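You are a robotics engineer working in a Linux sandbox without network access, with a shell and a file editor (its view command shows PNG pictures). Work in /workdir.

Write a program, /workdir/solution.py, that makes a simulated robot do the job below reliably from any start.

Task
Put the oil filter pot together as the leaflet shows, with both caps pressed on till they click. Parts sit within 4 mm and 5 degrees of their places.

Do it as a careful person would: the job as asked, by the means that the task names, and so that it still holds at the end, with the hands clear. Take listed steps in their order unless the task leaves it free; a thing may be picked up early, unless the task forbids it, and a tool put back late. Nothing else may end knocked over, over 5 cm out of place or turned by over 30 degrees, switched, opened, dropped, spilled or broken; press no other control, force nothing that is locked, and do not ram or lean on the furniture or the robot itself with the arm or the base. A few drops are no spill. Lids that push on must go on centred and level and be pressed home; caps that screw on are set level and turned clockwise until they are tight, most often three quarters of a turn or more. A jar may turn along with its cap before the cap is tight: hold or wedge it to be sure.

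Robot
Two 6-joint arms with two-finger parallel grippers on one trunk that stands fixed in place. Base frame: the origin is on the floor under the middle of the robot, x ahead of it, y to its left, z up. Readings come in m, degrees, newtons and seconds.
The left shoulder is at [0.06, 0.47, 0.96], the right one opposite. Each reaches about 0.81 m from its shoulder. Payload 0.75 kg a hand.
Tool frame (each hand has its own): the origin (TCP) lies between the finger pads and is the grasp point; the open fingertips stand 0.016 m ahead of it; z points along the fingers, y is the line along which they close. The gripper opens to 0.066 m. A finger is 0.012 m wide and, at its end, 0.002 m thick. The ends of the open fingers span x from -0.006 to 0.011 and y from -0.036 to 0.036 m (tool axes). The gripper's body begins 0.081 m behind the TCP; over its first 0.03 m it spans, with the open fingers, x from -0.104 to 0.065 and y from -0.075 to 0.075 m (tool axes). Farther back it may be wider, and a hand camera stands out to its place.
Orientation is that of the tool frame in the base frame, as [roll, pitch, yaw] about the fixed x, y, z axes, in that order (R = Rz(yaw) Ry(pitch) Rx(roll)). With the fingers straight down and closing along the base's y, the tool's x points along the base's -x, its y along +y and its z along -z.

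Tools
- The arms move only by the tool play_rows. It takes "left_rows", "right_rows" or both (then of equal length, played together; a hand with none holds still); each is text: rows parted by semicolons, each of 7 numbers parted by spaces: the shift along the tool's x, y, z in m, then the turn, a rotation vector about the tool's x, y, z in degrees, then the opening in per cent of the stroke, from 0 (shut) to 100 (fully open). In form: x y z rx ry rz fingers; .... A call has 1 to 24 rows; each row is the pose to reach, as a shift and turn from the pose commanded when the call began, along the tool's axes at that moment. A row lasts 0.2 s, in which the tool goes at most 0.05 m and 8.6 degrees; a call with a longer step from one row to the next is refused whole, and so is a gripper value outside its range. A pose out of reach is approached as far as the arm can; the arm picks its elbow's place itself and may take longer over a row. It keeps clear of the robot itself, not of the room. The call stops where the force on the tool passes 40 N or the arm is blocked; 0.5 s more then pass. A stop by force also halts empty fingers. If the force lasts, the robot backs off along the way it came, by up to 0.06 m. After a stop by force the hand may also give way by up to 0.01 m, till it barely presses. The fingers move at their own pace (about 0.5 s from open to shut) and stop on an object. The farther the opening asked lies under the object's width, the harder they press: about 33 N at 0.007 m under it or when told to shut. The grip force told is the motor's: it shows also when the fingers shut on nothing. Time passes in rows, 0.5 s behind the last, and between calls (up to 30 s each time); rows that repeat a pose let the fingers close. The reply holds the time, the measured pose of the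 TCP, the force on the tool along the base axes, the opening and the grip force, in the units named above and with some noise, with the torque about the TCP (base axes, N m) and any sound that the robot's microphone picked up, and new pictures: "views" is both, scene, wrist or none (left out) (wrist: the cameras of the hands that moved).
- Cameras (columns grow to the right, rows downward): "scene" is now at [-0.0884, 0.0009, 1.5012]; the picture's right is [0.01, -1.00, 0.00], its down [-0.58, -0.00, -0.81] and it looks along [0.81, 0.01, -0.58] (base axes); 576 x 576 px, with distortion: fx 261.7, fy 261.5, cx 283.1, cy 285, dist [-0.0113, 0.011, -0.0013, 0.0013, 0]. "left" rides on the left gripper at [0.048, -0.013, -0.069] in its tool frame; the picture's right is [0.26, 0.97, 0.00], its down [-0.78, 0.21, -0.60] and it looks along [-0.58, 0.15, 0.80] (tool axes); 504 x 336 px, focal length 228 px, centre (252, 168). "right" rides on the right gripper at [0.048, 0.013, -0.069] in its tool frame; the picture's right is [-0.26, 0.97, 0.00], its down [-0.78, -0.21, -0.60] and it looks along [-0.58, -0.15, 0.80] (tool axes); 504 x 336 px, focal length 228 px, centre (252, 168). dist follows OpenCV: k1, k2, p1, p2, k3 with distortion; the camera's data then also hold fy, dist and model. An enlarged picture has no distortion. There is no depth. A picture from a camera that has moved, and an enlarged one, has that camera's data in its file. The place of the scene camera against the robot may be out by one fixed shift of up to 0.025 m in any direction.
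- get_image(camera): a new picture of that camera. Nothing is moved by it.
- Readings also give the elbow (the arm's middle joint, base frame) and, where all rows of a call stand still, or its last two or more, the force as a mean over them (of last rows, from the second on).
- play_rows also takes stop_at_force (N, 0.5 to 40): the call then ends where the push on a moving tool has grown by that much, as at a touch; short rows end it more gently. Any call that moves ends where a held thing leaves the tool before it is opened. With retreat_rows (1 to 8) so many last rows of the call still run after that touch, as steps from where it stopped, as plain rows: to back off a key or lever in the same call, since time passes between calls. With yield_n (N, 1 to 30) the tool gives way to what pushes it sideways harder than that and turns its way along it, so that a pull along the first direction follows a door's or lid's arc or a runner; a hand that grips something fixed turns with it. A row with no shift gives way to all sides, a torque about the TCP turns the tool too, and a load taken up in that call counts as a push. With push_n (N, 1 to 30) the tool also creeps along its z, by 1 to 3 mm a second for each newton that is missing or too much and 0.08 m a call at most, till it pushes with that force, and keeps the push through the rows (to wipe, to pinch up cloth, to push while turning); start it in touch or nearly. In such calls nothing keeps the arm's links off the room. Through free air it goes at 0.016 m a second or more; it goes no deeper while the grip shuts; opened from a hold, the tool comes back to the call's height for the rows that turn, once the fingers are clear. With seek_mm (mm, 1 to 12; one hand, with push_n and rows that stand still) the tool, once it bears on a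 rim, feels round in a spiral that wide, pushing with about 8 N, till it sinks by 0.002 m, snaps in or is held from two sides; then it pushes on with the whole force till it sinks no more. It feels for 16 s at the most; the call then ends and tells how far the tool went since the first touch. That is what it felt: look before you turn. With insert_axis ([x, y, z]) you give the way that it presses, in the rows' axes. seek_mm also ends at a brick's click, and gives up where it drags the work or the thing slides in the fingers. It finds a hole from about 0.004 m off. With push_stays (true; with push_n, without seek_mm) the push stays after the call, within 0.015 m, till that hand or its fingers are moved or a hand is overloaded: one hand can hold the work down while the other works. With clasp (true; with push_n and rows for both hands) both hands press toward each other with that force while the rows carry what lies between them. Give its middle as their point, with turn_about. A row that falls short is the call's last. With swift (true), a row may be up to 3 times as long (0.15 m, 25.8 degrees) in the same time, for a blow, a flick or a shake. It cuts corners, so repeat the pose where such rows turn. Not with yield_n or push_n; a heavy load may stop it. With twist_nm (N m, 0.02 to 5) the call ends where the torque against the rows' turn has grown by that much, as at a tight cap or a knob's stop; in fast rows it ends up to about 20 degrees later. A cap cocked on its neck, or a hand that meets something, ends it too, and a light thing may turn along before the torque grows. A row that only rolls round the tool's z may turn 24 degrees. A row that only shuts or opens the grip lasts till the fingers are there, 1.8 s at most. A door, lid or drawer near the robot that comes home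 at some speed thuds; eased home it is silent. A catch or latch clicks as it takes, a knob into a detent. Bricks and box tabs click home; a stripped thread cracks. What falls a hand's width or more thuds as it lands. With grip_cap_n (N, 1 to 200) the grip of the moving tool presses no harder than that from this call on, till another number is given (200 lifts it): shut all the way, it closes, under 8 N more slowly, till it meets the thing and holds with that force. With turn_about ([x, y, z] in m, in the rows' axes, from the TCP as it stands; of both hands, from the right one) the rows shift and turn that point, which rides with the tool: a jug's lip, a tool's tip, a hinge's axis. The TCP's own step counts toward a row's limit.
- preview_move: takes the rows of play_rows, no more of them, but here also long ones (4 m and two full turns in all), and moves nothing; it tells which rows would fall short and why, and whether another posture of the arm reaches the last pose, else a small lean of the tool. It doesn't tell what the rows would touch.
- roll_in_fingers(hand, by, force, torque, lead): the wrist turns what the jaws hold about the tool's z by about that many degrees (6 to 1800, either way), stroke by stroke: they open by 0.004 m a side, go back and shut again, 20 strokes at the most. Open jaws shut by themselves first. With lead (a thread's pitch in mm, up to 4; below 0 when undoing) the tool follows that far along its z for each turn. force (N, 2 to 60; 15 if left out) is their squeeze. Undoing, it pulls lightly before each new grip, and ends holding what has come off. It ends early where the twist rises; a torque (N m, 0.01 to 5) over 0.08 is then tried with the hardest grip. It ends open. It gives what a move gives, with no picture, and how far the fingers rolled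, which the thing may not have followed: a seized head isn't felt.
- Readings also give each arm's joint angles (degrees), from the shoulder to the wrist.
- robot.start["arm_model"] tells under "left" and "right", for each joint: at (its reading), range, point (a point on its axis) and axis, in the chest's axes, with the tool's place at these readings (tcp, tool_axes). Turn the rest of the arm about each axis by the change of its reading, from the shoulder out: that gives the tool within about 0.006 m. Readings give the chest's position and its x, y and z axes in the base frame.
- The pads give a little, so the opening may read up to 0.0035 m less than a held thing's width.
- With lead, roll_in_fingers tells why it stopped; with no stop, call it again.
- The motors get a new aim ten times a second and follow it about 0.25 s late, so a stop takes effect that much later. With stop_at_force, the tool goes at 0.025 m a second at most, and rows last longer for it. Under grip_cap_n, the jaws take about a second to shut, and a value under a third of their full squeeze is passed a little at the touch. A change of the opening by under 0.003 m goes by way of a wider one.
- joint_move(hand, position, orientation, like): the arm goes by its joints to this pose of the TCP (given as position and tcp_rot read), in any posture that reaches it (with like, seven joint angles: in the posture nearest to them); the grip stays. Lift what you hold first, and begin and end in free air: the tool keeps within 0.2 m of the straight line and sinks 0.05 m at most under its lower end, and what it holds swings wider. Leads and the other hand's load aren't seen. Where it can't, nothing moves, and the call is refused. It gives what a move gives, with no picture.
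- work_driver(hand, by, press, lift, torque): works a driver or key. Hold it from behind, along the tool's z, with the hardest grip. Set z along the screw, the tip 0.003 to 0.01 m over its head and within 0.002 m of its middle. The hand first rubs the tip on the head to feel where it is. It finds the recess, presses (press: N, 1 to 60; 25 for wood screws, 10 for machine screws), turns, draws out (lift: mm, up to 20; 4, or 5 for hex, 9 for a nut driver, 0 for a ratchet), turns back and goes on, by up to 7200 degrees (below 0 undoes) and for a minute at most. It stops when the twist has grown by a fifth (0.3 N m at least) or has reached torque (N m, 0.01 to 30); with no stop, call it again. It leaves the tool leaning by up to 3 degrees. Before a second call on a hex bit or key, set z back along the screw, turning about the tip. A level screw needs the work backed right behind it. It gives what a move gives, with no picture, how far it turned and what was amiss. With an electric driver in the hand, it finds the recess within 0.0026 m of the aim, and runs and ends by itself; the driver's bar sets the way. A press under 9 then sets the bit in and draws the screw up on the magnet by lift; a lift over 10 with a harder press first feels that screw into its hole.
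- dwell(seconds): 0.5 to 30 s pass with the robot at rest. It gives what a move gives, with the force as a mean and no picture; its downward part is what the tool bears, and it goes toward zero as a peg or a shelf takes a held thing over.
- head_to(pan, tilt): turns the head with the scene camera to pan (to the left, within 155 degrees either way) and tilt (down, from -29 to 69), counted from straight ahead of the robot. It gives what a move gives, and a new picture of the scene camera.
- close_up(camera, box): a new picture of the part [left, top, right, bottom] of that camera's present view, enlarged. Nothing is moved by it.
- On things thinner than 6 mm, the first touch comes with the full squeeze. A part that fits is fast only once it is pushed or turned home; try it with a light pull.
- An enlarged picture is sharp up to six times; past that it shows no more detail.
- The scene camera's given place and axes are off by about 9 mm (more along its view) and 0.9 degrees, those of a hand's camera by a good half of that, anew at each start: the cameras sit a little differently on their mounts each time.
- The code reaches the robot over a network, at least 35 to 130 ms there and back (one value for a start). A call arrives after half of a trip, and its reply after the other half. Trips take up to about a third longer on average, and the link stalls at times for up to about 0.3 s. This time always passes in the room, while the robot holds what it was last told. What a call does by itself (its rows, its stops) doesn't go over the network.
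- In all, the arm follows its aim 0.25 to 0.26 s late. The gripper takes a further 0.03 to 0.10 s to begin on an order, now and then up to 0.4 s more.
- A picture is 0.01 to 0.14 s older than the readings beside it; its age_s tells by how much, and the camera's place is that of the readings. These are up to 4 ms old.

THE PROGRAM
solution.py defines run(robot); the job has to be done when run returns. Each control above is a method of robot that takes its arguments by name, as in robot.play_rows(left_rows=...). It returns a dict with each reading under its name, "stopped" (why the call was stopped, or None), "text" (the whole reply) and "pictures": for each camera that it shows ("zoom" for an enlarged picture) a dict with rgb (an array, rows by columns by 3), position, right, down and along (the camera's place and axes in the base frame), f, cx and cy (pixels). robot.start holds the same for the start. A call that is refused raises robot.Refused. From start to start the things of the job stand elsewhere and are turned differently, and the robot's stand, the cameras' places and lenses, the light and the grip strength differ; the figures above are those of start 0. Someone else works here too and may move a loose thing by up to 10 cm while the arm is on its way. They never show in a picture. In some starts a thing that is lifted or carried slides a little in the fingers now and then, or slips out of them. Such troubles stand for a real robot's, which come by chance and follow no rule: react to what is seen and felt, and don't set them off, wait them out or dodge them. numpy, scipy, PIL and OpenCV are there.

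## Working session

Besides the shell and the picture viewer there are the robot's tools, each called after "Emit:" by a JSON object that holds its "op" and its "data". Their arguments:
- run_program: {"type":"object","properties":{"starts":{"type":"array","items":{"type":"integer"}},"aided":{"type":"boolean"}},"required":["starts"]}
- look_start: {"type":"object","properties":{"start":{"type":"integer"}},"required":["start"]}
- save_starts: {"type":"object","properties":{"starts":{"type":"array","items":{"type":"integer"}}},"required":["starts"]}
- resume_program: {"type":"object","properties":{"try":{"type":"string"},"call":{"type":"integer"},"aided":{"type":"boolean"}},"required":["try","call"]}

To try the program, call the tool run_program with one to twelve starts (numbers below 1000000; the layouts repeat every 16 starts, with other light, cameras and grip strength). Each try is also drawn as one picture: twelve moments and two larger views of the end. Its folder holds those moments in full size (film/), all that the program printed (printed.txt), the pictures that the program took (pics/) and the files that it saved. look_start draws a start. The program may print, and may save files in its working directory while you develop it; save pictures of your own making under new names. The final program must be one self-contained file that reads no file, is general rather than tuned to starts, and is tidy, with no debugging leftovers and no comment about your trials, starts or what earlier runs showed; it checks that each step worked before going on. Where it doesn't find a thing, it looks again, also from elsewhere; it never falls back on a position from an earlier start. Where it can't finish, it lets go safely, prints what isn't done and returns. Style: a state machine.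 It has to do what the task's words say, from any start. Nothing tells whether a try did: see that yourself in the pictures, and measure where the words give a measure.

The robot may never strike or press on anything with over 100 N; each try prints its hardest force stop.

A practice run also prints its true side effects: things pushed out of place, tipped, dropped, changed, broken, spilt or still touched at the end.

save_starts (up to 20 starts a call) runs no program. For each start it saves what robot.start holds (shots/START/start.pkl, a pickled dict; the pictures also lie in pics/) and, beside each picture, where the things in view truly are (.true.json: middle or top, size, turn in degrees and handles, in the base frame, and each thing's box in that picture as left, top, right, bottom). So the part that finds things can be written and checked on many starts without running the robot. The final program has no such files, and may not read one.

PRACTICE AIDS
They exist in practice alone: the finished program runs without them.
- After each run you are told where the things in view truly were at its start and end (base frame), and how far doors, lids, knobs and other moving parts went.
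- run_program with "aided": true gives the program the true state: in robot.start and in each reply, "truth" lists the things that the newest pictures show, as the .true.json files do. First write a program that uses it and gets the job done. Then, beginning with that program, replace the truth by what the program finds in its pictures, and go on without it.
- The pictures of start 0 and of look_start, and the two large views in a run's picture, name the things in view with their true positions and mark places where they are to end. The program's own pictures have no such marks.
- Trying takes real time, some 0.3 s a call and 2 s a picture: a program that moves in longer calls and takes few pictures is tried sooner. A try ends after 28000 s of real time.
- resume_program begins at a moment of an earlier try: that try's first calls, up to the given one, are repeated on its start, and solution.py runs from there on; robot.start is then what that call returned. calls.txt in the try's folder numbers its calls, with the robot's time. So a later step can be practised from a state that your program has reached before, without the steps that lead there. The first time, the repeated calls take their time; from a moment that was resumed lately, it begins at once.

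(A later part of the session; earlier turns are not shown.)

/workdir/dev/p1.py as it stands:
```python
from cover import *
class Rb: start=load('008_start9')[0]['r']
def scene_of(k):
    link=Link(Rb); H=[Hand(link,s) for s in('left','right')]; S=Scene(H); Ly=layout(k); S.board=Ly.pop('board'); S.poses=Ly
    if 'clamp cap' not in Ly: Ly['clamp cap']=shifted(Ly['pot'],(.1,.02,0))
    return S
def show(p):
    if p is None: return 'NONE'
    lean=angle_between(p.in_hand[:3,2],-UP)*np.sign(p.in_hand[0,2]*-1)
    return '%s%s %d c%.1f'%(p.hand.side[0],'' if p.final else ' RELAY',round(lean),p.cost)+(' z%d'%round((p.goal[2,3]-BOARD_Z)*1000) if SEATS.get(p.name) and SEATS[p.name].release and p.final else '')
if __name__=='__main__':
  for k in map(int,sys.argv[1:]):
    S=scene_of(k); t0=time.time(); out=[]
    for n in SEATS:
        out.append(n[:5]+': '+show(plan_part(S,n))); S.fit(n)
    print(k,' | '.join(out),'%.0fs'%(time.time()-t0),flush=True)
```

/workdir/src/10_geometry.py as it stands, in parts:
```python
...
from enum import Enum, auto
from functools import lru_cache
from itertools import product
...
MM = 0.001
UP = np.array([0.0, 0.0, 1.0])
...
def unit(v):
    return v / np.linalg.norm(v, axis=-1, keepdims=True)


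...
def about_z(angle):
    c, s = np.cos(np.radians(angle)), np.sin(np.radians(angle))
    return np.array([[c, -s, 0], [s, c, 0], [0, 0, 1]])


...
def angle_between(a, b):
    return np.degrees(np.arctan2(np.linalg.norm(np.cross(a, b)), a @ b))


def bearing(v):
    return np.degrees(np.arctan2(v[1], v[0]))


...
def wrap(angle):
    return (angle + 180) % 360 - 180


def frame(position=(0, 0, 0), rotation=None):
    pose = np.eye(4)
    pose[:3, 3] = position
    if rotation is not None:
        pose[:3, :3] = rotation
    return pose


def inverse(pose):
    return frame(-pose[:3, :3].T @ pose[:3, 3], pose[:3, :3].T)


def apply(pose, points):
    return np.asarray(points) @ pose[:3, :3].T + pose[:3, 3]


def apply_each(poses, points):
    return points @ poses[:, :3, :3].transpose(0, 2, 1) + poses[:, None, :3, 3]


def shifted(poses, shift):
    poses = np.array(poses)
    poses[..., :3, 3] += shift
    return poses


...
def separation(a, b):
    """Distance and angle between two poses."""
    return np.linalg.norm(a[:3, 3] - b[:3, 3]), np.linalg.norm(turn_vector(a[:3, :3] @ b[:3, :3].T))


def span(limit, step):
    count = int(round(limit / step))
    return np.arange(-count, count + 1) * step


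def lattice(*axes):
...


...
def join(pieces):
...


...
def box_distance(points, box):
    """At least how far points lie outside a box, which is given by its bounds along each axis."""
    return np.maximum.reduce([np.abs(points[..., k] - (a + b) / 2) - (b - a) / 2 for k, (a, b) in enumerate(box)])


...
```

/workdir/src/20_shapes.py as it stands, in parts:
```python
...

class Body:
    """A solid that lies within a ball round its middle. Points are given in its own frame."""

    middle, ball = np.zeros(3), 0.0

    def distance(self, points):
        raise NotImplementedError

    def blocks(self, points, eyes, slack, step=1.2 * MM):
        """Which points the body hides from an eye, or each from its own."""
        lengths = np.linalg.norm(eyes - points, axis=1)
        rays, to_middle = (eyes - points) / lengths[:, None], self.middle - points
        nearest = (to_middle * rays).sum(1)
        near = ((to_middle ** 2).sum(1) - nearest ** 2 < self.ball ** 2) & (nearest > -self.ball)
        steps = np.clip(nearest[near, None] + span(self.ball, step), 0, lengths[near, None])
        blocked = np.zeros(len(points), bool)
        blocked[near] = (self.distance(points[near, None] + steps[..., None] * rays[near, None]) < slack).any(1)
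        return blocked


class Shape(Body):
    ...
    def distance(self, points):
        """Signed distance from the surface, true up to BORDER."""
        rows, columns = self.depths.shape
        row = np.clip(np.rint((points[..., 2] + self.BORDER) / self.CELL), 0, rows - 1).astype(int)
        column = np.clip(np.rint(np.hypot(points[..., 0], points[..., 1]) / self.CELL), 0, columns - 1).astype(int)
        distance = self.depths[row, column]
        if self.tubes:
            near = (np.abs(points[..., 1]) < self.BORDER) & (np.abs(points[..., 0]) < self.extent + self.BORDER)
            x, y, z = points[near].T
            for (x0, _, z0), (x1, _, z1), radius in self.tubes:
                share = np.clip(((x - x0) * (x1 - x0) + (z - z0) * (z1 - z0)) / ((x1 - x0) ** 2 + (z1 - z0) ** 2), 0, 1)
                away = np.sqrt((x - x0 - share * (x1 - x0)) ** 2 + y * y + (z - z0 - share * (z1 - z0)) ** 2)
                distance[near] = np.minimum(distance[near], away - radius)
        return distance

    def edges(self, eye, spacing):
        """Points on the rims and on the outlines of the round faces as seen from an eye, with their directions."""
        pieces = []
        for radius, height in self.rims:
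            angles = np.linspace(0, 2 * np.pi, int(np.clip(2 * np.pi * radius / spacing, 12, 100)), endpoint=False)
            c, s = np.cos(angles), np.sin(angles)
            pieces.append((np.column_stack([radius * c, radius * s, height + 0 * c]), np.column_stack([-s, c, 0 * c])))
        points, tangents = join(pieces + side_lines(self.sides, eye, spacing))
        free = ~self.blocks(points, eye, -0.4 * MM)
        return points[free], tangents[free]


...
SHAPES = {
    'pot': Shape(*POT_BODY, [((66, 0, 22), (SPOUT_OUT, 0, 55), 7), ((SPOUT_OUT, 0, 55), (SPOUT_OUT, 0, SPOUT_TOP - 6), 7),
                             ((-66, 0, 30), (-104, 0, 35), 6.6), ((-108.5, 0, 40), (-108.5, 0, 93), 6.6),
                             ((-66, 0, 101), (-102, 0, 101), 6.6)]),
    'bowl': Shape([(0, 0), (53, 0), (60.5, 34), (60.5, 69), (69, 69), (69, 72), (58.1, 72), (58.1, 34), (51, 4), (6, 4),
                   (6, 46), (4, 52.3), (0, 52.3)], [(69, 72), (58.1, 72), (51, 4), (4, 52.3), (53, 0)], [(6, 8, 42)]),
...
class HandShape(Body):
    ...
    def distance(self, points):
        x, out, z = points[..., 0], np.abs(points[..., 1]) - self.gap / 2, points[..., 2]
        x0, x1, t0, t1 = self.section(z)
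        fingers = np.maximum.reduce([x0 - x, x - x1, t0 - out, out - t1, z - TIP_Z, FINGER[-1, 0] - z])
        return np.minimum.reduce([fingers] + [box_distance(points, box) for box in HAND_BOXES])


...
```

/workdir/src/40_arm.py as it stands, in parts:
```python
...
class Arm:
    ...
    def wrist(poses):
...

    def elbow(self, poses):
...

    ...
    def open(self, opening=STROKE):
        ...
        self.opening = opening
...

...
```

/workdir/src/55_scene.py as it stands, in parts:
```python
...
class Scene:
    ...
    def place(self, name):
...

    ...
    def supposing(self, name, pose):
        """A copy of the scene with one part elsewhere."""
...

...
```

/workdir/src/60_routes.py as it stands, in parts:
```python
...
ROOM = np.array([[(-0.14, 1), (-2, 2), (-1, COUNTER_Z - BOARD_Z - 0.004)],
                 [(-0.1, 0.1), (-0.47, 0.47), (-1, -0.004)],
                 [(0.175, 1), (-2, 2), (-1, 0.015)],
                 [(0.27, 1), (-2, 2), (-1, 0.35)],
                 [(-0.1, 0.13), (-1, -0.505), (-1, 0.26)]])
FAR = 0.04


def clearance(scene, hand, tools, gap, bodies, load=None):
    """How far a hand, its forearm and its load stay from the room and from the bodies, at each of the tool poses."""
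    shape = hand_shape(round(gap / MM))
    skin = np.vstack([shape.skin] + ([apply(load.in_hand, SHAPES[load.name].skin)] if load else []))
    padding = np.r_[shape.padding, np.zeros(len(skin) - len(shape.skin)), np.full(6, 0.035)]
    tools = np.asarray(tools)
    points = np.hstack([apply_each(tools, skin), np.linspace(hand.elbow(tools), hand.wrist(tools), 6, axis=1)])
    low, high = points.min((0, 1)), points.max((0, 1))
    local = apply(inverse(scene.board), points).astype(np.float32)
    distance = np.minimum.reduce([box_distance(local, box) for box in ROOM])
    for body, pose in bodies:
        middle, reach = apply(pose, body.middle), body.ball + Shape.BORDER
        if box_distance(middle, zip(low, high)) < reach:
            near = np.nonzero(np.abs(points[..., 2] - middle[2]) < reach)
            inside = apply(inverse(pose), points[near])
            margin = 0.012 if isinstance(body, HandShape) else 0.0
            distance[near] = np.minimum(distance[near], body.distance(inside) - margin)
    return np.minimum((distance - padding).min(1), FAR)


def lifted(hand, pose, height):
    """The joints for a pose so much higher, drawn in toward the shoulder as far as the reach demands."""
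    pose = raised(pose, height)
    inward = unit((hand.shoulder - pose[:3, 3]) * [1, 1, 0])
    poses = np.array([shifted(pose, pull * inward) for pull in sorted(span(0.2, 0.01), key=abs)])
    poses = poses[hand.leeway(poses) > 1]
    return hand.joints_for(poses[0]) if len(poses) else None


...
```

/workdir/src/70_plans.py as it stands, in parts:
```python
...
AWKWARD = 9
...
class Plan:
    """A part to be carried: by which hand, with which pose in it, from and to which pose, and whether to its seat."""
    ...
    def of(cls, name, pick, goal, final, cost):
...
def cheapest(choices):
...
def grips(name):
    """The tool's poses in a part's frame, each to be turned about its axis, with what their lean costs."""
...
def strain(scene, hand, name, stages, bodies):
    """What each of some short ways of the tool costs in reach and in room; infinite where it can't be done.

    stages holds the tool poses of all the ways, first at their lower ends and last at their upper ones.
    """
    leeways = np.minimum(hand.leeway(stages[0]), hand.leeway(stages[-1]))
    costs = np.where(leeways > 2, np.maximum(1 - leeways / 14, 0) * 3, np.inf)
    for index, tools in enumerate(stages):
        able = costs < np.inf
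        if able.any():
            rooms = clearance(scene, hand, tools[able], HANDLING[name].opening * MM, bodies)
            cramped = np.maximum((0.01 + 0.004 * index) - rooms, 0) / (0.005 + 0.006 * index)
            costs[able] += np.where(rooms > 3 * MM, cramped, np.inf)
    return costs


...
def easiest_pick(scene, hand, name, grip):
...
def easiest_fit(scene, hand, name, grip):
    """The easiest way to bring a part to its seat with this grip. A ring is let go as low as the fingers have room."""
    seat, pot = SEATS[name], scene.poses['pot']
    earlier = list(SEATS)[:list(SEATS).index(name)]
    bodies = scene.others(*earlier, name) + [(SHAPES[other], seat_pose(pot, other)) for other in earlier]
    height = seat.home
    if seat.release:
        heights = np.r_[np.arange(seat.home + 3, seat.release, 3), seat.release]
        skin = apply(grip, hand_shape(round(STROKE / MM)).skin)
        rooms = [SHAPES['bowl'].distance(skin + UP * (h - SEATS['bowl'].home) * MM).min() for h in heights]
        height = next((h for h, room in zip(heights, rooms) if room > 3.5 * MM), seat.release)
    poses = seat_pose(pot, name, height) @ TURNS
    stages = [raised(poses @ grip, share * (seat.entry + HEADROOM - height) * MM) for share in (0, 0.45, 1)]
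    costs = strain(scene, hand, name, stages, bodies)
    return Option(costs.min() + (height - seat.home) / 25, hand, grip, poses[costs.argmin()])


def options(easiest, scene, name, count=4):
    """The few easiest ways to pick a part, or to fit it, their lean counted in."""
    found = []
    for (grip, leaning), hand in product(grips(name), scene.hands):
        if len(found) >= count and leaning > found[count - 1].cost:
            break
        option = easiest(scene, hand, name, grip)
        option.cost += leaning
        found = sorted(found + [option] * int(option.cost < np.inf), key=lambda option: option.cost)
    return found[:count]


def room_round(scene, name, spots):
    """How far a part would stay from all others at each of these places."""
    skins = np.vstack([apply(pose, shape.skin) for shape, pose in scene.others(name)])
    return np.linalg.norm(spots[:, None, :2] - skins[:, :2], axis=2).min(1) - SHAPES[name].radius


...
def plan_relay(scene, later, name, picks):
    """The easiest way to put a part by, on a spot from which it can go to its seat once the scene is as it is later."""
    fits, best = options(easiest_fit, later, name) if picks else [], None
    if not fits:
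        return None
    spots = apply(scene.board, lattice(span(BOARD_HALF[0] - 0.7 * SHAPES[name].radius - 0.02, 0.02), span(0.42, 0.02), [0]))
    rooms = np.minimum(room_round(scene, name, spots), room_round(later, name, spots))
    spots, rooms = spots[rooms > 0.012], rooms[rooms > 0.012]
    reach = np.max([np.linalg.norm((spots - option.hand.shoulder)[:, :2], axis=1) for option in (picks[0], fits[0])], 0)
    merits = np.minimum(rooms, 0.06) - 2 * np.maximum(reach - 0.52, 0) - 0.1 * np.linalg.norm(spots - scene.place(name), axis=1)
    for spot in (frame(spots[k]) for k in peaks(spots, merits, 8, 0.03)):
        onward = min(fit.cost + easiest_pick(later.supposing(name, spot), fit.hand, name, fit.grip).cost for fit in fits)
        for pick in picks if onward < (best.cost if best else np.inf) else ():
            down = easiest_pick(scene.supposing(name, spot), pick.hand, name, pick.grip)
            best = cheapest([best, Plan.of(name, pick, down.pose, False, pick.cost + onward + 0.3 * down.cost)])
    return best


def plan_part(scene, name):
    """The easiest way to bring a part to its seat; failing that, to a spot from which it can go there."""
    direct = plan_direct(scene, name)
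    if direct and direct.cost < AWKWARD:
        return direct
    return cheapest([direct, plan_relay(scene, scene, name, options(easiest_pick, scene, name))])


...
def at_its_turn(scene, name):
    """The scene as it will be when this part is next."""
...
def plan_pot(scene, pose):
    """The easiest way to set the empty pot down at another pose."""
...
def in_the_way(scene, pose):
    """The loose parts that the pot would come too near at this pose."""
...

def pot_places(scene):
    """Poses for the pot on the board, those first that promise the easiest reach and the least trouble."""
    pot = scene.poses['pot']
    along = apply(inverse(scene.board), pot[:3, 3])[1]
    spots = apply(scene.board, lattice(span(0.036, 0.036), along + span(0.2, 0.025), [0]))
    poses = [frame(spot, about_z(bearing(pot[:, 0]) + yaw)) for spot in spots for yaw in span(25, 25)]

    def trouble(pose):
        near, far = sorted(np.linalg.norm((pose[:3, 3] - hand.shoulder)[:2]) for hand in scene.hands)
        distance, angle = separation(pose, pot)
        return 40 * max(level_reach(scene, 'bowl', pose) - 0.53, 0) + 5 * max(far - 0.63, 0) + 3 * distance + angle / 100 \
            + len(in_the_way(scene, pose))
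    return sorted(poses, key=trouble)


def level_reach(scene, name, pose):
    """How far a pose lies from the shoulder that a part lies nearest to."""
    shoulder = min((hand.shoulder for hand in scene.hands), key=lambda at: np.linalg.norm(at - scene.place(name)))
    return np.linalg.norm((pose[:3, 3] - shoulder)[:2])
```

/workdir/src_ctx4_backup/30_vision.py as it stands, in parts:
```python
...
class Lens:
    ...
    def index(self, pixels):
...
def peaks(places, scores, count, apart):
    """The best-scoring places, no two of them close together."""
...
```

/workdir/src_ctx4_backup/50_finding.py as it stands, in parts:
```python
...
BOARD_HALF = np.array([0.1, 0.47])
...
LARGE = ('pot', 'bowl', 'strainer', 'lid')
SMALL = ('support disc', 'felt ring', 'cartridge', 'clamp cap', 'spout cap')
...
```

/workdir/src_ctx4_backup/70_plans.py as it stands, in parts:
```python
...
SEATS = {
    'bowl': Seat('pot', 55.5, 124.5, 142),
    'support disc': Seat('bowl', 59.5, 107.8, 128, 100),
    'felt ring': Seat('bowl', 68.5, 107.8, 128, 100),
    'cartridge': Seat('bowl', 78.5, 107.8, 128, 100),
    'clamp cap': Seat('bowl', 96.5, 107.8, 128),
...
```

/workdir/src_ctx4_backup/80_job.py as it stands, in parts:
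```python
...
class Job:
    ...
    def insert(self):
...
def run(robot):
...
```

```bash
cd /workdir && python3 - <<'E'
f='src/70_plans.py'
s=open(f).read()
def rep(a,b):
    global s
    assert a in s,a; s=s.replace(a,b,1)
def cut(a,b,new):
    global s
    i=s.index(a); j=s.index(b,i) if b else len(s); s=s[:i]+new+s[j:]
rep("costs = np.where(leeways > 2, np.maximum(1 - leeways / 14, 0) * 3, np.inf)","costs = np.where(leeways > -1, np.interp(leeways, (-1, 2, 14), (12, 2.6, 0)), np.inf)")
rep("""            cramped = np.maximum((0.01 + 0.004 * index) - rooms, 0) / (0.005 + 0.006 * index)
            costs[able] += np.where(rooms > 3 * MM, cramped, np.inf)
""","""            cramped = np.interp(rooms / MM, (0, 3, 10 + 4 * index), (9, 1.4 - 0.25 * index, 0))
            costs[able] += np.where(rooms > 0, cramped, np.inf)
""")
cut("def options(","def room_round(",'''def options(easiest, scene, name):
    """The ways to pick a part, or to fit it, with their lean counted in; the easiest first."""
    found = []
    for (grip, leaning), hand in product(grips(name), scene.hands):
        found.append(easiest(scene, hand, name, grip))
        found[-1].cost += leaning
    return sorted((option for option in found if option.cost < np.inf), key=lambda option: option.cost)


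def onward(scene, name, ways, share=1.0):
    """Which of these ways is the easiest when it also has to reach the part where it lies: the sum, the way, the pick."""
    best = np.inf, None, None
    for way in ways:
        if way.cost >= best[0]:
            break
        pick = easiest_pick(scene, way.hand, name, way.grip)
        if way.cost + share * pick.cost < best[0]:
            best = way.cost + share * pick.cost, way, pick
    return best


''')
cut("    fits, best = options(easiest_fit, later","def plan_part(",'''    fits, best = options(easiest_fit, later, name) if picks else [], None
    if not fits:
        return None
    spots = apply(scene.board, lattice(span(BOARD_HALF[0] - 0.6 * SHAPES[name].radius - 0.02, 0.02), span(0.42, 0.02), [0]))
    rooms = np.minimum(room_round(scene, name, spots), room_round(later, name, spots))
    spots, rooms = spots[rooms > 0.012], rooms[rooms > 0.012]
    reach = np.max([np.linalg.norm((spots - way.hand.shoulder)[:, :2], axis=1) for way in (picks[0], fits[0])], 0)
    merits = np.minimum(rooms, 0.06) - 2 * np.maximum(reach - 0.52, 0) - 0.1 * np.linalg.norm(spots - scene.place(name), axis=1)
    for spot in (frame(spots[k]) for k in peaks(spots, merits, 8, 0.03)):
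        if best and best.cost < picks[0].cost + fits[0].cost + 1.5:
            break
        second = onward(later.supposing(name, spot), name, fits)[0]
        if second + picks[0].cost < (best.cost if best else np.inf):
            first, pick, down = onward(scene.supposing(name, spot), name, picks, 0.5)
            best = cheapest([best, pick and Plan.of(name, pick, down.pose, False, first + second)])
    return best


''')
cut("def pot_places(",None,'''def pot_places(scene):
    """Poses for the pot on the board."""
    pot = scene.poses['pot']
    along = apply(inverse(scene.board), pot[:3, 3])[1]
    spots = apply(scene.board, lattice(span(0.036, 0.036), along + span(0.2, 0.025), [0]))
    return [frame(spot, about_z(bearing(pot[:, 0]) + yaw)) for spot in spots for yaw in span(25, 25)]


def bother(scene, pose):
    """A rough measure of what it takes to move the pot to a pose."""
    distance, angle = separation(pose, scene.poses['pot'])
    return 4 * distance + angle / 60 + 1.5 * len(in_the_way(scene, pose))


def stretch(scene, pose):
    """A rough measure of how far the arms must stretch to fill a pot at this pose, the one on the bowl's side the most."""
    hands = sorted(scene.hands, key=lambda hand: np.linalg.norm(hand.shoulder - scene.place('bowl')))
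    filling, covering = (np.linalg.norm((pose[:3, 3] - hand.shoulder)[:2]) for hand in hands)
    return 35 * max(filling - 0.54, 0) + 12 * np.clip(covering - 0.63, 0, 0.08)


def rehearse(scene, pose, names, picks):
    """What fitting the parts would cost with the pot at a pose, and the relays that must come before it goes there.

    picks tells the ways to pick a part now. A part that can't be fitted is put first in names.
    """
    total, relays, blocking = 0, [], in_the_way(scene, pose) if pose is not scene.poses['pot'] else []
    for name in list(names):
        later = at_its_turn(scene.supposing('pot', pose), name)
        plan = None if name in blocking else plan_part(later, name)
        if not plan or plan.cost > AWKWARD:
            relay = plan_relay(scene, later, name, picks(name)) if pose is not scene.poses['pot'] else None
            plan = cheapest([plan, relay])
            relays += [relay] * (plan is relay)
        if not plan or plan.cost > (AWKWARD if plan.final else AWKWARD + 7):
            names.insert(0, names.pop(names.index(name)))
            return np.inf, []
        total += plan.cost + 2 * (not plan.final)
    return total, relays


def plan_ahead(scene):
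    """What has to be moved before the bowl goes in, so that every part can be fitted; None if nothing has."""
    names, picks = scene.pending, lru_cache(lambda name: options(easiest_pick, scene, name))
    if rehearse(scene, scene.poses['pot'], names, picks)[0] < np.inf:
        return None
    places, courses = pot_places(scene), []
    for pose in sorted(places, key=lambda pose: stretch(scene, pose) + bother(scene, pose))[:30]:
        cost, relays = rehearse(scene, pose, names, picks)
        move = plan_pot(scene, pose) if cost < np.inf else None
        courses += [(cost + move.cost, [*relays, move][0])] if move else []
        if len(courses) == 3:
            break
    if courses:
        return min(courses, key=lambda course: course[0])[1]
    return plan_uncovering(scene, min(names, key=lambda name: -picks(name)[0].cost if picks(name) else -np.inf), places)


def plan_uncovering(scene, name, places):
    """A move of the pot after which a part that lies behind it can be picked."""
    moves = []
    for pose in sorted(places, key=lambda pose: bother(scene, pose)):
        picks = [] if in_the_way(scene, pose) else options(easiest_pick, scene.supposing('pot', pose), name)
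        move = plan_pot(scene, pose) if picks and picks[0].cost < AWKWARD else None
        if move:
            move.cost += picks[0].cost
            moves.append(move)
        if len(moves) == 4:
            break
    return cheapest(moves)
''')
open(f,'w').write(s)
E
cat > dev/p2.py <<'E'
from p1 import *
def walk(S):
    out=[]; t0=time.time()
    for k in range(8):
        p=plan_ahead(S)
        if p is None: break
        out.append('[%s %s to %s %d %.0fs]'%(p.name,show(p),((p.goal-S.poses[p.name])[:2,3]*1000).round(),wrap(bearing(p.goal[:,0])-bearing(S.poses['pot'][:,0]))*(p.name=='pot'),time.time()-t0)); S.put(p.name,p.goal); t0=time.time()
    out.append('%.0fs'%(time.time()-t0))
    for n in SEATS:
        for k in range(3):
            p=plan_part(S,n); out.append(n[:5]+': '+show(p))
            if p is None or p.final: break
            S.put(n,p.goal)
        S.fit(n)
    return out
if __name__=='__main__':
  for k in map(int,sys.argv[1:]): print(k,' | '.join(walk(scene_of(k))),flush=True)
E
cd dev; export OMP_NUM_THREADS=1 OPENBLAS_NUM_THREADS=1; (python3 p2.py 0 1 2 3 4 5 6 7 > /tmp/o1 2>&1 & python3 p2.py 8 9 10 11 12 13 14 15 > /tmp/o2 2>&1; wait; cat /tmp/o1 /tmp/o2)
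```

```text
0 [clamp cap l RELAY 35 c13.4 to [-107.  194.] 0 19s] | [pot r RELAY 35 c4.6 to [-51.  75.] 25 10s] | 2s | bowl: l 30 c5.9 | suppo: l 25 c5.2 z98 | felt : l 30 c5.8 z100 | cartr: l 25 c4.7 z96 | clamp: l 25 c3.1 | strai: r 45 c4.3 | lid: r 50 c5.4 | spout: l 45 c5.0
1 [pot l RELAY 25 c1.8 to [-51.  25.] 0 9s] | 2s | bowl: l 20 c3.5 | suppo: l 20 c4.6 z96 | felt : l 15 c4.2 z96 | cartr: l 20 c4.1 z94 | clamp: l 20 c2.6 | strai: r 35 c4.5 | lid: r 40 c4.8 | spout: l 20 c2.5
2 2s | bowl: l 15 c1.8 | suppo: l 10 c3.5 z90 | felt : l 10 c3.5 z90 | cartr: l 15 c3.3 z94 | clamp: l 35 c6.2 | strai: l 40 c5.1 | lid: r 50 c5.4 | spout: l 0 c0.6
3 3s | bowl: l 20 c1.5 | suppo: l 15 c3.9 z96 | felt : l 15 c3.6 z96 | cartr: l 15 c3.3 z94 | clamp: l 15 c2.4 | strai: l 40 c3.5 | lid: r RELAY -5 c3.5 | lid: l 30 c2.3 | spout: l -10 c1.1
4 2s | bowl: l 30 c4.9 | suppo: l 20 c5.0 z96 | felt : l 20 c4.9 z96 | cartr: l 25 c4.7 z96 | clamp: l RELAY 50 c11.8 | clamp: l 25 c3.1 | strai: l 40 c5.2 | lid: r 55 c6.9 | spout: l -25 c2.1
5 [pot l RELAY 25 c1.4 to [-51.  26.] 0 10s] | 3s | bowl: l 20 c2.6 | suppo: l 30 c7.1 z100 | felt : l 15 c3.6 z96 | cartr: l 15 c3.5 z94 | clamp: l 15 c2.5 | strai: r 40 c3.9 | lid: r 45 c4.5 | spout: l 0 c0.6
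6 3s | bowl: l 20 c1.5 | suppo: l 15 c4.3 z96 | felt : l 15 c3.6 z96 | cartr: l 15 c3.3 z94 | clamp: l 20 c2.5 | strai: l 40 c4.0 | lid: r RELAY 10 c3.5 | lid: l 30 c2.3 | spout: l 0 c0.6
7 [pot l RELAY 30 c3.0 to [-22.  75.] -25 12s] | 2s | bowl: l 25 c3.9 | suppo: l 20 c4.6 z96 | felt : l 20 c4.3 z96 | cartr: l 20 c4.1 z94 | clamp: l -25 c3.5 | strai: r 50 c6.0 | lid: r 55 c6.8 | spout: l -30 c2.7
8 [pot r RELAY 30 c2.2 to [-52.  49.] 25 8s] | 2s | bowl: l 30 c5.2 | suppo: l 25 c5.2 z98 | felt : l 25 c4.9 z98 | cartr: l 25 c4.7 z96 | clamp: l 35 c4.1 | strai: r 35 c2.8 | lid: r 40 c3.7 | spout: l -10 c1.8
9 [pot l RELAY 0 c0.2 to [-51.  75.] 0 19s] | 4s | bowl: l 0 c0.3 | suppo: l 20 c4.7 z96 | felt : l 15 c3.8 z96 | cartr: l -15 c4.3 z94 | clamp: l 0 c2.0 | strai: l 30 c3.3 | lid: r RELAY 10 c2.1 | lid: l 10 c0.9 | spout: l 0 c0.9
10 25s | bowl: l 30 c5.9 | suppo: l 25 c5.2 z98 | felt : l 25 c4.9 z98 | cartr: l 25 c4.7 z96 | clamp: l 25 c2.9 | strai: r RELAY 15 c4.7 | strai: l 35 c4.4 | lid: r RELAY 10 c4.9 | lid: l 40 c3.7 | spout: NONE
11 4s | bowl: l 10 c0.4 | suppo: l 5 c3.4 z86 | felt : l 5 c3.1 z86 | cartr: l 5 c2.9 z84 | clamp: l 5 c2.0 | strai: l 30 c3.7 | lid: r 55 c6.8 | spout: l 0 c1.1
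12 4s | bowl: l -10 c1.6 | suppo: l 20 c4.4 z96 | felt : l 5 c3.2 z86 | cartr: l -5 c2.9 z90 | clamp: l -5 c2.1 | strai: r 45 c4.3 | lid: r 50 c5.4 | spout: l 30 c4.6
13 18s | bowl: l 20 c3.1 | suppo: l 15 c4.2 z96 | felt : l 15 c4.0 z96 | cartr: l 15 c4.0 z94 | clamp: NONE | strai: l 55 c8.5 | lid: r RELAY 20 c7.2 | lid: l 50 c5.4 | spout: l RELAY 30 c11.1 | spout: r 55 c8.0
14 [pot r RELAY 30 c2.2 to [-51.  50.] -25 14s] | 2s | bowl: l 25 c3.9 | suppo: l -20 c5.1 z100 | felt : l 20 c4.8 z96 | cartr: l 20 c4.1 z94 | clamp: l 20 c2.6 | strai: r 35 c2.8 | lid: r 40 c3.7 | spout: l 15 c1.7
15 8s | bowl: l 20 c1.5 | suppo: l 15 c3.9 z96 | felt : l 15 c3.6 z96 | cartr: l 15 c3.3 z94 | clamp: l RELAY 45 c8.1 | clamp: l 15 c2.4 | strai: l 40 c3.5 | lid: r RELAY -5 c3.5 | lid: l 30 c2.3 | spout: l -25 c2.3
```

```bash
cd /workdir/dev && cat > p3.py <<'E'
from p1 import *
k,name=int(sys.argv[1]),sys.argv[2]
S=scene_of(k); pot=S.poses['pot']; print('L',k,S.place(name).round(3),pot[:3,3].round(3),S.board[:3,3].round(3))
N=S.supposing('pot',shifted(pot,(0,-1,0))); print('free',[(o.hand.side[0],round(angle_between(o.grip[:3,2],-UP)*np.sign(o.grip[0,2])),round(o.cost,1)) for o in options(easiest_pick,N,name)])
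al=apply(inverse(S.board),pot[:3,3])[1]
for ac in(-.045,-.036,0):
  for yaw in (-50,0,50):
    row=[]
    for d in span(.2,.04):
        pose=frame(apply(S.board,[ac,al+d,0]),about_z(bearing(pot[:,0])+yaw)); o=options(easiest_pick,S.supposing('pot',pose),name)
        row.append(('%4.1f'%o[0].cost if o else '  --')+('*' if in_the_way(S,pose) else ' '))
    print(ac,'%3d'%yaw,' '.join(row))
E
export OMP_NUM_THREADS=1 OPENBLAS_NUM_THREADS=1; (python3 p3.py 10 'spout cap' > /tmp/o1 2>&1 & python3 p3.py 13 'clamp cap' > /tmp/o2 2>&1; wait; cat /tmp/o1 /tmp/o2)
```

```text
L 10 [0.612 0.122 0.914] [0.505 0.093 0.926] [0.49  0.093 0.926]
free [('l', 30, 2.7), ('l', 35, 2.9), ('l', -30, 3.0), ('l', 40, 3.6), ('l', -25, 4.3), ('l', 25, 4.6), ('l', 45, 5.2)]
-0.045 -50  2.7*  2.7*  2.8* 11.5*   --*   --*   --*   --   3.9*  2.7*  2.7*
-0.045   0  2.7*  2.7*  2.7*  2.8*  5.7* 26.9*   --*   --   3.9*  2.7*  2.7*
-0.045  50  2.7*  2.7*  2.7*  2.8*  5.7* 26.9*   --*   --    --* 15.0*  2.8*
-0.036 -50  2.7*  2.7*  2.8*   --*   --*   --*   --*   --*  5.4*  2.8*  2.7*
-0.036   0  2.7*  2.7*  2.7*  3.0*  6.3*   --*   --*   --   5.4*  2.8*  2.7*
-0.036  50  2.7*  2.7*  2.7*  3.0*  6.3*   --*   --*   --    --*   --*  2.9*
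0 -50  2.7*  2.7*  3.1*  6.4*   --    --    --    --    --*  5.5*  2.7*
0   0  2.7*  2.7*  3.4*  5.2*   --*   --    --    --    --*  6.4*  3.1*
0  50  2.7*  2.7*  2.7*  3.7*   --    --    --    --    --*  6.6*  2.9*
L 13 [0.665 0.134 0.914] [0.489 0.13  0.926] [0.545 0.12  0.926]
free [('l', 40, 4.6), ('l', 45, 5.7), ('l', 35, 8.6)]
-0.045 -50  4.6*  6.2*  9.8* 12.5    --    --    --    --  12.7*  4.7*  4.6*
-0.045   0  4.6*  4.6*  5.2* 10.4    --    --    --    --    --* 35.3*  5.7*
-0.045  50  4.6*  4.6*  5.2* 10.4    --    --    --    --  23.7*  4.7*  4.6*
-0.036 -50  4.6*  7.5*   --*   --    --    --    --    --    --*  5.0*  4.6*
-0.036   0  4.6*  4.6*  5.9* 11.1    --    --    --    --    --*   --*  5.7*
-0.036  50  4.6*  4.6*  5.9* 11.1    --    --    --    --    --*  5.0*  4.6*
0 -50  4.6*  9.8*   --*   --*   --    --    --    --*   --*  6.9*  4.6*
0   0  4.6*  4.6*  8.9*   --*   --    --    --    --    --*   --*  5.3*
0  50  4.6*  4.6*  8.9*   --*   --    --    --    --    --*  6.2*  4.6*
```

```bash
cd /workdir && python3 - <<'E'
f='src/70_plans.py'
s=open(f).read()
def rep(a,b):
    global s
    assert a in s,a; s=s.replace(a,b,1)
def cut(a,b,new):
    global s
    i=s.index(a); j=s.index(b,i) if b else len(s); s=s[:i]+new+s[j:]
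cut("def pot_places(",None,'''def pot_places(scene, unreachable):
    """Poses for the pot on the board, the most promising first. Parts that can't be picked now must not lie behind it."""
    pot = scene.poses['pot']
    hands = sorted(scene.hands, key=lambda hand: np.linalg.norm(hand.shoulder - scene.place('bowl')))
    along = apply(inverse(scene.board), pot[:3, 3])[1]
    spots = apply(scene.board, lattice(span(0.038, 0.038), along + span(0.25, 0.025), [0]))

    def hides(pose, name):
        away = min((scene.place(name)[:2] - hand.shoulder[:2] for hand in hands), key=np.linalg.norm)
        stretch = max(np.linalg.norm(away) - 0.55, 0)
        return np.linalg.norm(scene.place(name)[:2] - 0.4 * stretch * unit(away) - pose[:2, 3]) < 0.11 + 0.25 * stretch

    def bother(pose):
        filling, covering = (np.linalg.norm((pose[:3, 3] - hand.shoulder)[:2]) for hand in hands)
        distance, angle = separation(pose, pot)
        return 35 * max(filling - 0.54, 0) + 12 * np.clip(covering - 0.63, 0, 0.08) + 4 * distance + angle / 60 \\
            + 1.5 * len(in_the_way(scene, pose)) + sum(hides(pose, name) * (1 + 9 * (name in unreachable)) for name in SMALL)

    return sorted((frame(spot, about_z(bearing(pot[:, 0]) + yaw)) for spot in spots for yaw in span(25, 25)), key=bother)


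def rehearse(scene, pose, names, picks):
    """What fitting the parts would cost with the pot at a pose, and the relays that must come before it goes there.

    picks holds the ways to pick each part now, or is None if the pot stays. A part that can't be fitted is put first
    in names.
    """
    total, relays, blocking = 0, [], in_the_way(scene, pose) if picks else []
    for name in list(names):
        later = at_its_turn(scene.supposing('pot', pose), name)
        plan = None if name in blocking else plan_part(later, name)
        if picks and not (plan and plan.cost < AWKWARD):
            relay = plan_relay(scene, later, name, picks[name])
            plan = cheapest([plan, relay])
            relays += [relay] * (plan is relay)
        if not plan or plan.cost > (AWKWARD if plan.final else AWKWARD + 7):
            names.insert(0, names.pop(names.index(name)))
            return np.inf, []
        total += plan.cost + 2 * (not plan.final)
    return total, relays


def plan_ahead(scene):
    """What has to be moved before the bowl goes in, so that every part can be fitted; None if nothing has, or can be."""
    names, courses = scene.pending, []
    if rehearse(scene, scene.poses['pot'], names, None)[0] < np.inf:
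        return None
    picks = {name: options(easiest_pick, scene, name) for name in names}
    for pose in pot_places(scene, [name for name in names if not picks[name]])[:40]:
        cost, relays = rehearse(scene, pose, names, picks)
        move = plan_pot(scene, pose) if cost < np.inf else None
        courses += [(cost + move.cost, [*relays, move][0])] if move else []
        if len(courses) == 3:
            break
    return min(courses, key=lambda course: course[0])[1] if courses else None
''')
open(f,'w').write(s)
E
cd dev; export OMP_NUM_THREADS=1 OPENBLAS_NUM_THREADS=1; (python3 p2.py 0 10 9 > /tmp/o1 2>&1 & python3 p2.py 13 8 > /tmp/o2 2>&1; wait; cat /tmp/o1 /tmp/o2)
```

```text
0 [clamp cap l RELAY 35 c13.4 to [-107.  194.] 0 43s] | [pot r RELAY 35 c4.5 to [-53.  75.] 0 32s] | 4s | bowl: l 30 c5.7 | suppo: l 25 c5.2 z98 | felt : l 30 c5.8 z100 | cartr: l 25 c4.7 z96 | clamp: l 25 c3.1 | strai: r 45 c4.3 | lid: r 50 c5.4 | spout: l 45 c5.0
10 [clamp cap l RELAY 20 c4.5 to [ 43. 101.] 0 70s] | [pot l RELAY -20 c1.2 to [-53. -50.] 0 26s] | 4s | bowl: l 30 c5.5 | suppo: l 25 c5.2 z98 | felt : l 25 c4.9 z98 | cartr: l 25 c4.7 z96 | clamp: l 25 c3.1 | strai: r 45 c4.3 | lid: r 45 c5.8 | spout: l 35 c5.7
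9 [pot l RELAY 0 c0.2 to [-15. 125.] 0 34s] | 7s | bowl: l 0 c0.3 | suppo: l -20 c5.7 z100 | felt : l 15 c3.9 z96 | cartr: l 5 c2.9 z84 | clamp: l 10 c2.1 | strai: l 30 c3.3 | lid: r RELAY 10 c2.1 | lid: l 10 c0.9 | spout: l 0 c0.9
13 [spout cap l RELAY -5 c4.3 to [ -2. 204.] 0 104s] | [felt ring l RELAY -20 c5.9 to [-146. -136.] 0 73s] | [cartridge l RELAY 25 c6.6 to [  30. -159.] 0 40s] | [pot l RELAY -10 c0.5 to [ 56. 250.] 0 30s] | 7s | bowl: l 10 c0.4 | suppo: l -20 c5.7 z100 | felt : l 5 c3.1 z86 | cartr: l 15 c3.3 z94 | clamp: l RELAY 40 c7.0 | clamp: l 5 c2.0 | strai: l 55 c7.4 | lid: r RELAY 40 c5.8 | lid: l 25 c1.8 | spout: l 45 c6.5
8 [pot r RELAY 30 c2.2 to [-54.  49.] 25 15s] | 3s | bowl: l 30 c5.0 | suppo: l 25 c5.2 z98 | felt : l 25 c4.9 z98 | cartr: l 25 c4.7 z96 | clamp: l 35 c4.1 | strai: r 35 c2.8 | lid: r 40 c3.7 | spout: l -10 c1.7
```

```bash
cd /workdir/dev && cat > p4.py <<'E'
from p1 import *
import cProfile,pstats
S=scene_of(9)
cProfile.run('plan_ahead(S)','/tmp/prof'); pstats.Stats('/tmp/prof').sort_stats('tottime').print_stats(16); pstats.Stats('/tmp/prof').sort_stats('cumtime').print_stats(18)
E
export OMP_NUM_THREADS=1 OPENBLAS_NUM_THREADS=1; python3 p4.py | cut -c1-150 | grep -v '^$'
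```

```text
Wed Dec 23 07:33:38 2026    /tmp/prof
         1908482 function calls (1908474 primitive calls) in 26.174 seconds
   Ordered by: internal time
   List reduced from 219 to 16 due to restriction <16>
   ncalls  tottime  percall  cumtime  percall filename:lineno(function)
    17643    4.772    0.000    5.642    0.000 /workdir/src/20_shapes.py:52(distance)
    81732    4.534    0.000    4.534    0.000 {method 'reduce' of 'numpy.ufunc' objects}
     2603    4.299    0.002   23.487    0.009 /workdir/src/60_routes.py:15(clearance)
    38291    3.198    0.000    3.215    0.000 /workdir/src/10_geometry.py:78(apply)
    35315    2.427    0.000    3.407    0.000 /workdir/src/10_geometry.py:131(box_distance)
     2603    0.864    0.000    0.869    0.000 /workdir/src/10_geometry.py:82(apply_each)
    11385    0.808    0.000    0.808    0.000 {method 'nonzero' of 'numpy.ndarray' objects}
     6311    0.694    0.000    1.554    0.000 /workdir/src/40_arm.py:75(solve)
    40753    0.304    0.000    0.304    0.000 {method 'astype' of 'numpy.ndarray' objects}
    15921    0.269    0.000    0.593    0.000 /workdir/src/10_geometry.py:74(inverse)
     1854    0.203    0.000   24.896    0.013 /workdir/src/70_plans.py:87(strain)
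Wed Dec 23 07:33:38 2026    /tmp/prof
         1908482 function calls (1908474 primitive calls) in 26.174 seconds
   Ordered by: cumulative time
   List reduced from 219 to 18 due to restriction <18>
   ncalls  tottime  percall  cumtime  percall filename:lineno(function)
        1    0.000    0.000   26.175   26.175 {built-in method builtins.exec}
        1    0.000    0.000   26.175   26.175 <string>:1(<module>)
        1    0.000    0.000   26.175   26.175 /workdir/src/70_plans.py:276(plan_ahead)
     1854    0.203    0.000   24.896    0.013 /workdir/src/70_plans.py:87(strain)
     2603    4.299    0.002   23.487    0.009 /workdir/src/60_routes.py:15(clearance)
        7    0.000    0.000   19.601    2.800 /workdir/src/70_plans.py:255(rehearse)
       30    0.001    0.000   19.583    0.653 /workdir/src/70_plans.py:190(plan_part)
       30    0.013    0.000   16.128    0.538 /workdir/src/70_plans.py:157(plan_direct)
     1065    0.011    0.000   12.973    0.012 /workdir/src/70_plans.py:103(pick_costs)
      789    0.107    0.000   12.555    0.016 /workdir/src/70_plans.py:113(easiest_fit)
      969    0.030    0.000   11.909    0.012 /workdir/src/70_plans.py:107(easiest_pick)
       18    0.005    0.000    7.774    0.432 /workdir/src/70_plans.py:130(options)
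    17643    4.772    0.000    5.642    0.000 /workdir/src/20_shapes.py:52(distance)
    81732    4.534    0.000    4.534    0.000 {method 'reduce' of 'numpy.ufunc' objects}
    35315    2.427    0.000    3.407    0.000 /workdir/src/10_geometry.py:131(box_distance)
    38291    3.198    0.000    3.215    0.000 /workdir/src/10_geometry.py:78(apply)
       10    0.001    0.000    2.000    0.200 /workdir/src/70_plans.py:170(plan_relay)
    20692    0.026    0.000    1.558    0.000 {method 'min' of 'numpy.ndarray' objects}
```

```bash
cd /workdir && python3 - <<'E'
def edit(f,*pairs):
    s=open(f).read()
    for p in pairs:
        if len(p)==2: assert p[0] in s,p[0]; s=s.replace(p[0],p[1],1)
        else: i=s.index(p[0]); j=s.index(p[1],i) if p[1] else len(s); s=s[:i]+p[2]+s[j:]
    open(f,'w').write(s)
open('/workdir/dev/ed.py','w').write('''def edit(f,*pairs):
    f='/workdir/src/'+f if not f.startswith('/') else f; s=open(f).read()
    for p in pairs:
        if len(p)==2: assert p[0] in s,p[0]; s=s.replace(p[0],p[1],1)
        else: i=s.index(p[0]); j=s.index(p[1],i) if p[1] else len(s); s=s[:i]+p[2]+s[j:]
    open(f,'w').write(s)
''')
edit('src/10_geometry.py',("from functools import lru_cache","from functools import lru_cache, reduce"),
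("    return np.maximum.reduce([np.abs(points[..., k] - (a + b) / 2) - (b - a) / 2 for k, (a, b) in enumerate(box)])",
 "    return reduce(np.maximum, [np.abs(points[..., k] - float(a + b) / 2) - float(b - a) / 2 for k, (a, b) in enumerate(box)])"),
("def shifted(",'''def into(pose, points):
    """Many points in a pose's frame, quickly and in single precision."""
    back = inverse(pose).astype(np.float32)
    return (back[:3, :3] @ points.T + back[:3, 3:]).T


def shifted('''))
edit('src/20_shapes.py',("        rows, columns = self.depths.shape","    def edges(",'''        (rows, columns), x, y, z = self.depths.shape, points[..., 0], points[..., 1], points[..., 2]
        row = np.clip((z + self.BORDER) / self.CELL + 0.5, 0, rows - 1).astype(np.int32)
        column = np.minimum(np.sqrt(x * x + y * y) / self.CELL + 0.5, columns - 1).astype(np.int32)
        distance = self.depths.take(row * columns + column)
        if self.tubes:
            near = (np.abs(y) < FAR) & (np.abs(x) < self.extent + FAR) & (z < self.height + FAR)
            x, y, z, least = x[near], y[near], z[near], distance[near]
            for (x0, _, z0), (x1, _, z1), radius in ((a.tolist(), b.tolist(), r) for a, b, r in self.tubes):
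                share = np.clip(((x - x0) * (x1 - x0) + (z - z0) * (z1 - z0)) / ((x1 - x0) ** 2 + (z1 - z0) ** 2), 0, 1)
                away = np.sqrt((x - x0 - share * (x1 - x0)) ** 2 + y * y + (z - z0 - share * (z1 - z0)) ** 2)
                least = np.minimum(least, away - radius)
            distance[near] = least
        return distance

'''),
("class Body:","# Distances beyond this one all count the same.\nFAR = 0.04\n\n\nclass Body:"),
("Signed distance from the surface, true up to BORDER.","Signed distance from the surface."),
("fingers = np.maximum.reduce([x0","fingers = reduce(np.maximum, [x0"),("return np.minimum.reduce([fingers]","return reduce(np.minimum, [fingers]"))
edit('src/60_routes.py',("FAR = 0.04\n",""),("    tools = np.asarray(tools)\n","def lifted(",'''    tools = np.asarray(tools)
    points = np.hstack([apply_each(tools, skin), np.linspace(hand.elbow(tools), hand.wrist(tools), 6, axis=1)])
    x, y, z = points = np.ascontiguousarray(points.reshape(-1, 3).T, np.float32)
    bounds, local = list(zip(points.min(1), points.max(1))), into(scene.board, points.T)
    distance = reduce(np.minimum, [box_distance(local, box) for box in ROOM])
    for body, pose in bodies:
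        middle, reach = apply(pose, body.middle), float(body.ball + FAR)
        if box_distance(middle, bounds) < reach:
            x0, y0, z0 = middle.tolist()
            near = np.flatnonzero((x - x0) ** 2 + (y - y0) ** 2 + (z - z0) ** 2 < reach ** 2)
            margin = 0.012 if isinstance(body, HandShape) else 0.0
            distance[near] = np.minimum(distance[near], body.distance(into(pose, points.take(near, 1).T)) - margin)
    return np.minimum((distance.reshape(len(tools), -1) - padding).min(1), FAR)


'''))
edit('src/70_plans.py',("for other in earlier]\n    height","for other in earlier if other in LARGE]\n    height"))
E
cd dev; export OMP_NUM_THREADS=1 OPENBLAS_NUM_THREADS=1; python3 p4.py | cut -c1-150 | grep -v '^$' | head -16; python3 p2.py 9
```

```text
Wed Dec 23 07:34:11 2026    /tmp/prof
         1825832 function calls (1825824 primitive calls) in 12.339 seconds
   Ordered by: internal time
   List reduced from 229 to 16 due to restriction <16>
   ncalls  tottime  percall  cumtime  percall filename:lineno(function)
    14593    1.585    0.000    2.267    0.000 /workdir/src/20_shapes.py:56(distance)
     2513    1.256    0.000    9.004    0.004 /workdir/src/60_routes.py:14(clearance)
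    31567    1.132    0.000    1.454    0.000 /workdir/src/10_geometry.py:137(box_distance)
     2513    1.087    0.000    1.091    0.000 /workdir/src/10_geometry.py:82(apply_each)
     6127    0.843    0.000    1.862    0.000 /workdir/src/40_arm.py:75(solve)
    34080    0.397    0.000    0.397    0.000 {built-in method _functools.reduce}
    10848    0.347    0.000    0.753    0.000 /workdir/src/10_geometry.py:86(into)
    42845    0.345    0.000    0.345    0.000 {method 'reduce' of 'numpy.ufunc' objects}
    22928    0.297    0.000    0.297    0.000 {method 'take' of 'numpy.ndarray' objects}
     1807    0.237    0.000   10.691    0.006 /workdir/src/70_plans.py:87(strain)
9 [pot l RELAY 0 c0.2 to [-53.  75.] 0 9s] | 2s | bowl: l 0 c0.3 | suppo: l 20 c4.9 z96 | felt : l 15 c3.7 z96 | cartr: l -15 c4.3 z94 | clamp: l 0 c0.7 | strai: l 30 c3.3 | lid: r RELAY 10 c2.1 | lid: l 10 c0.9 | spout: l 0 c0.8
```

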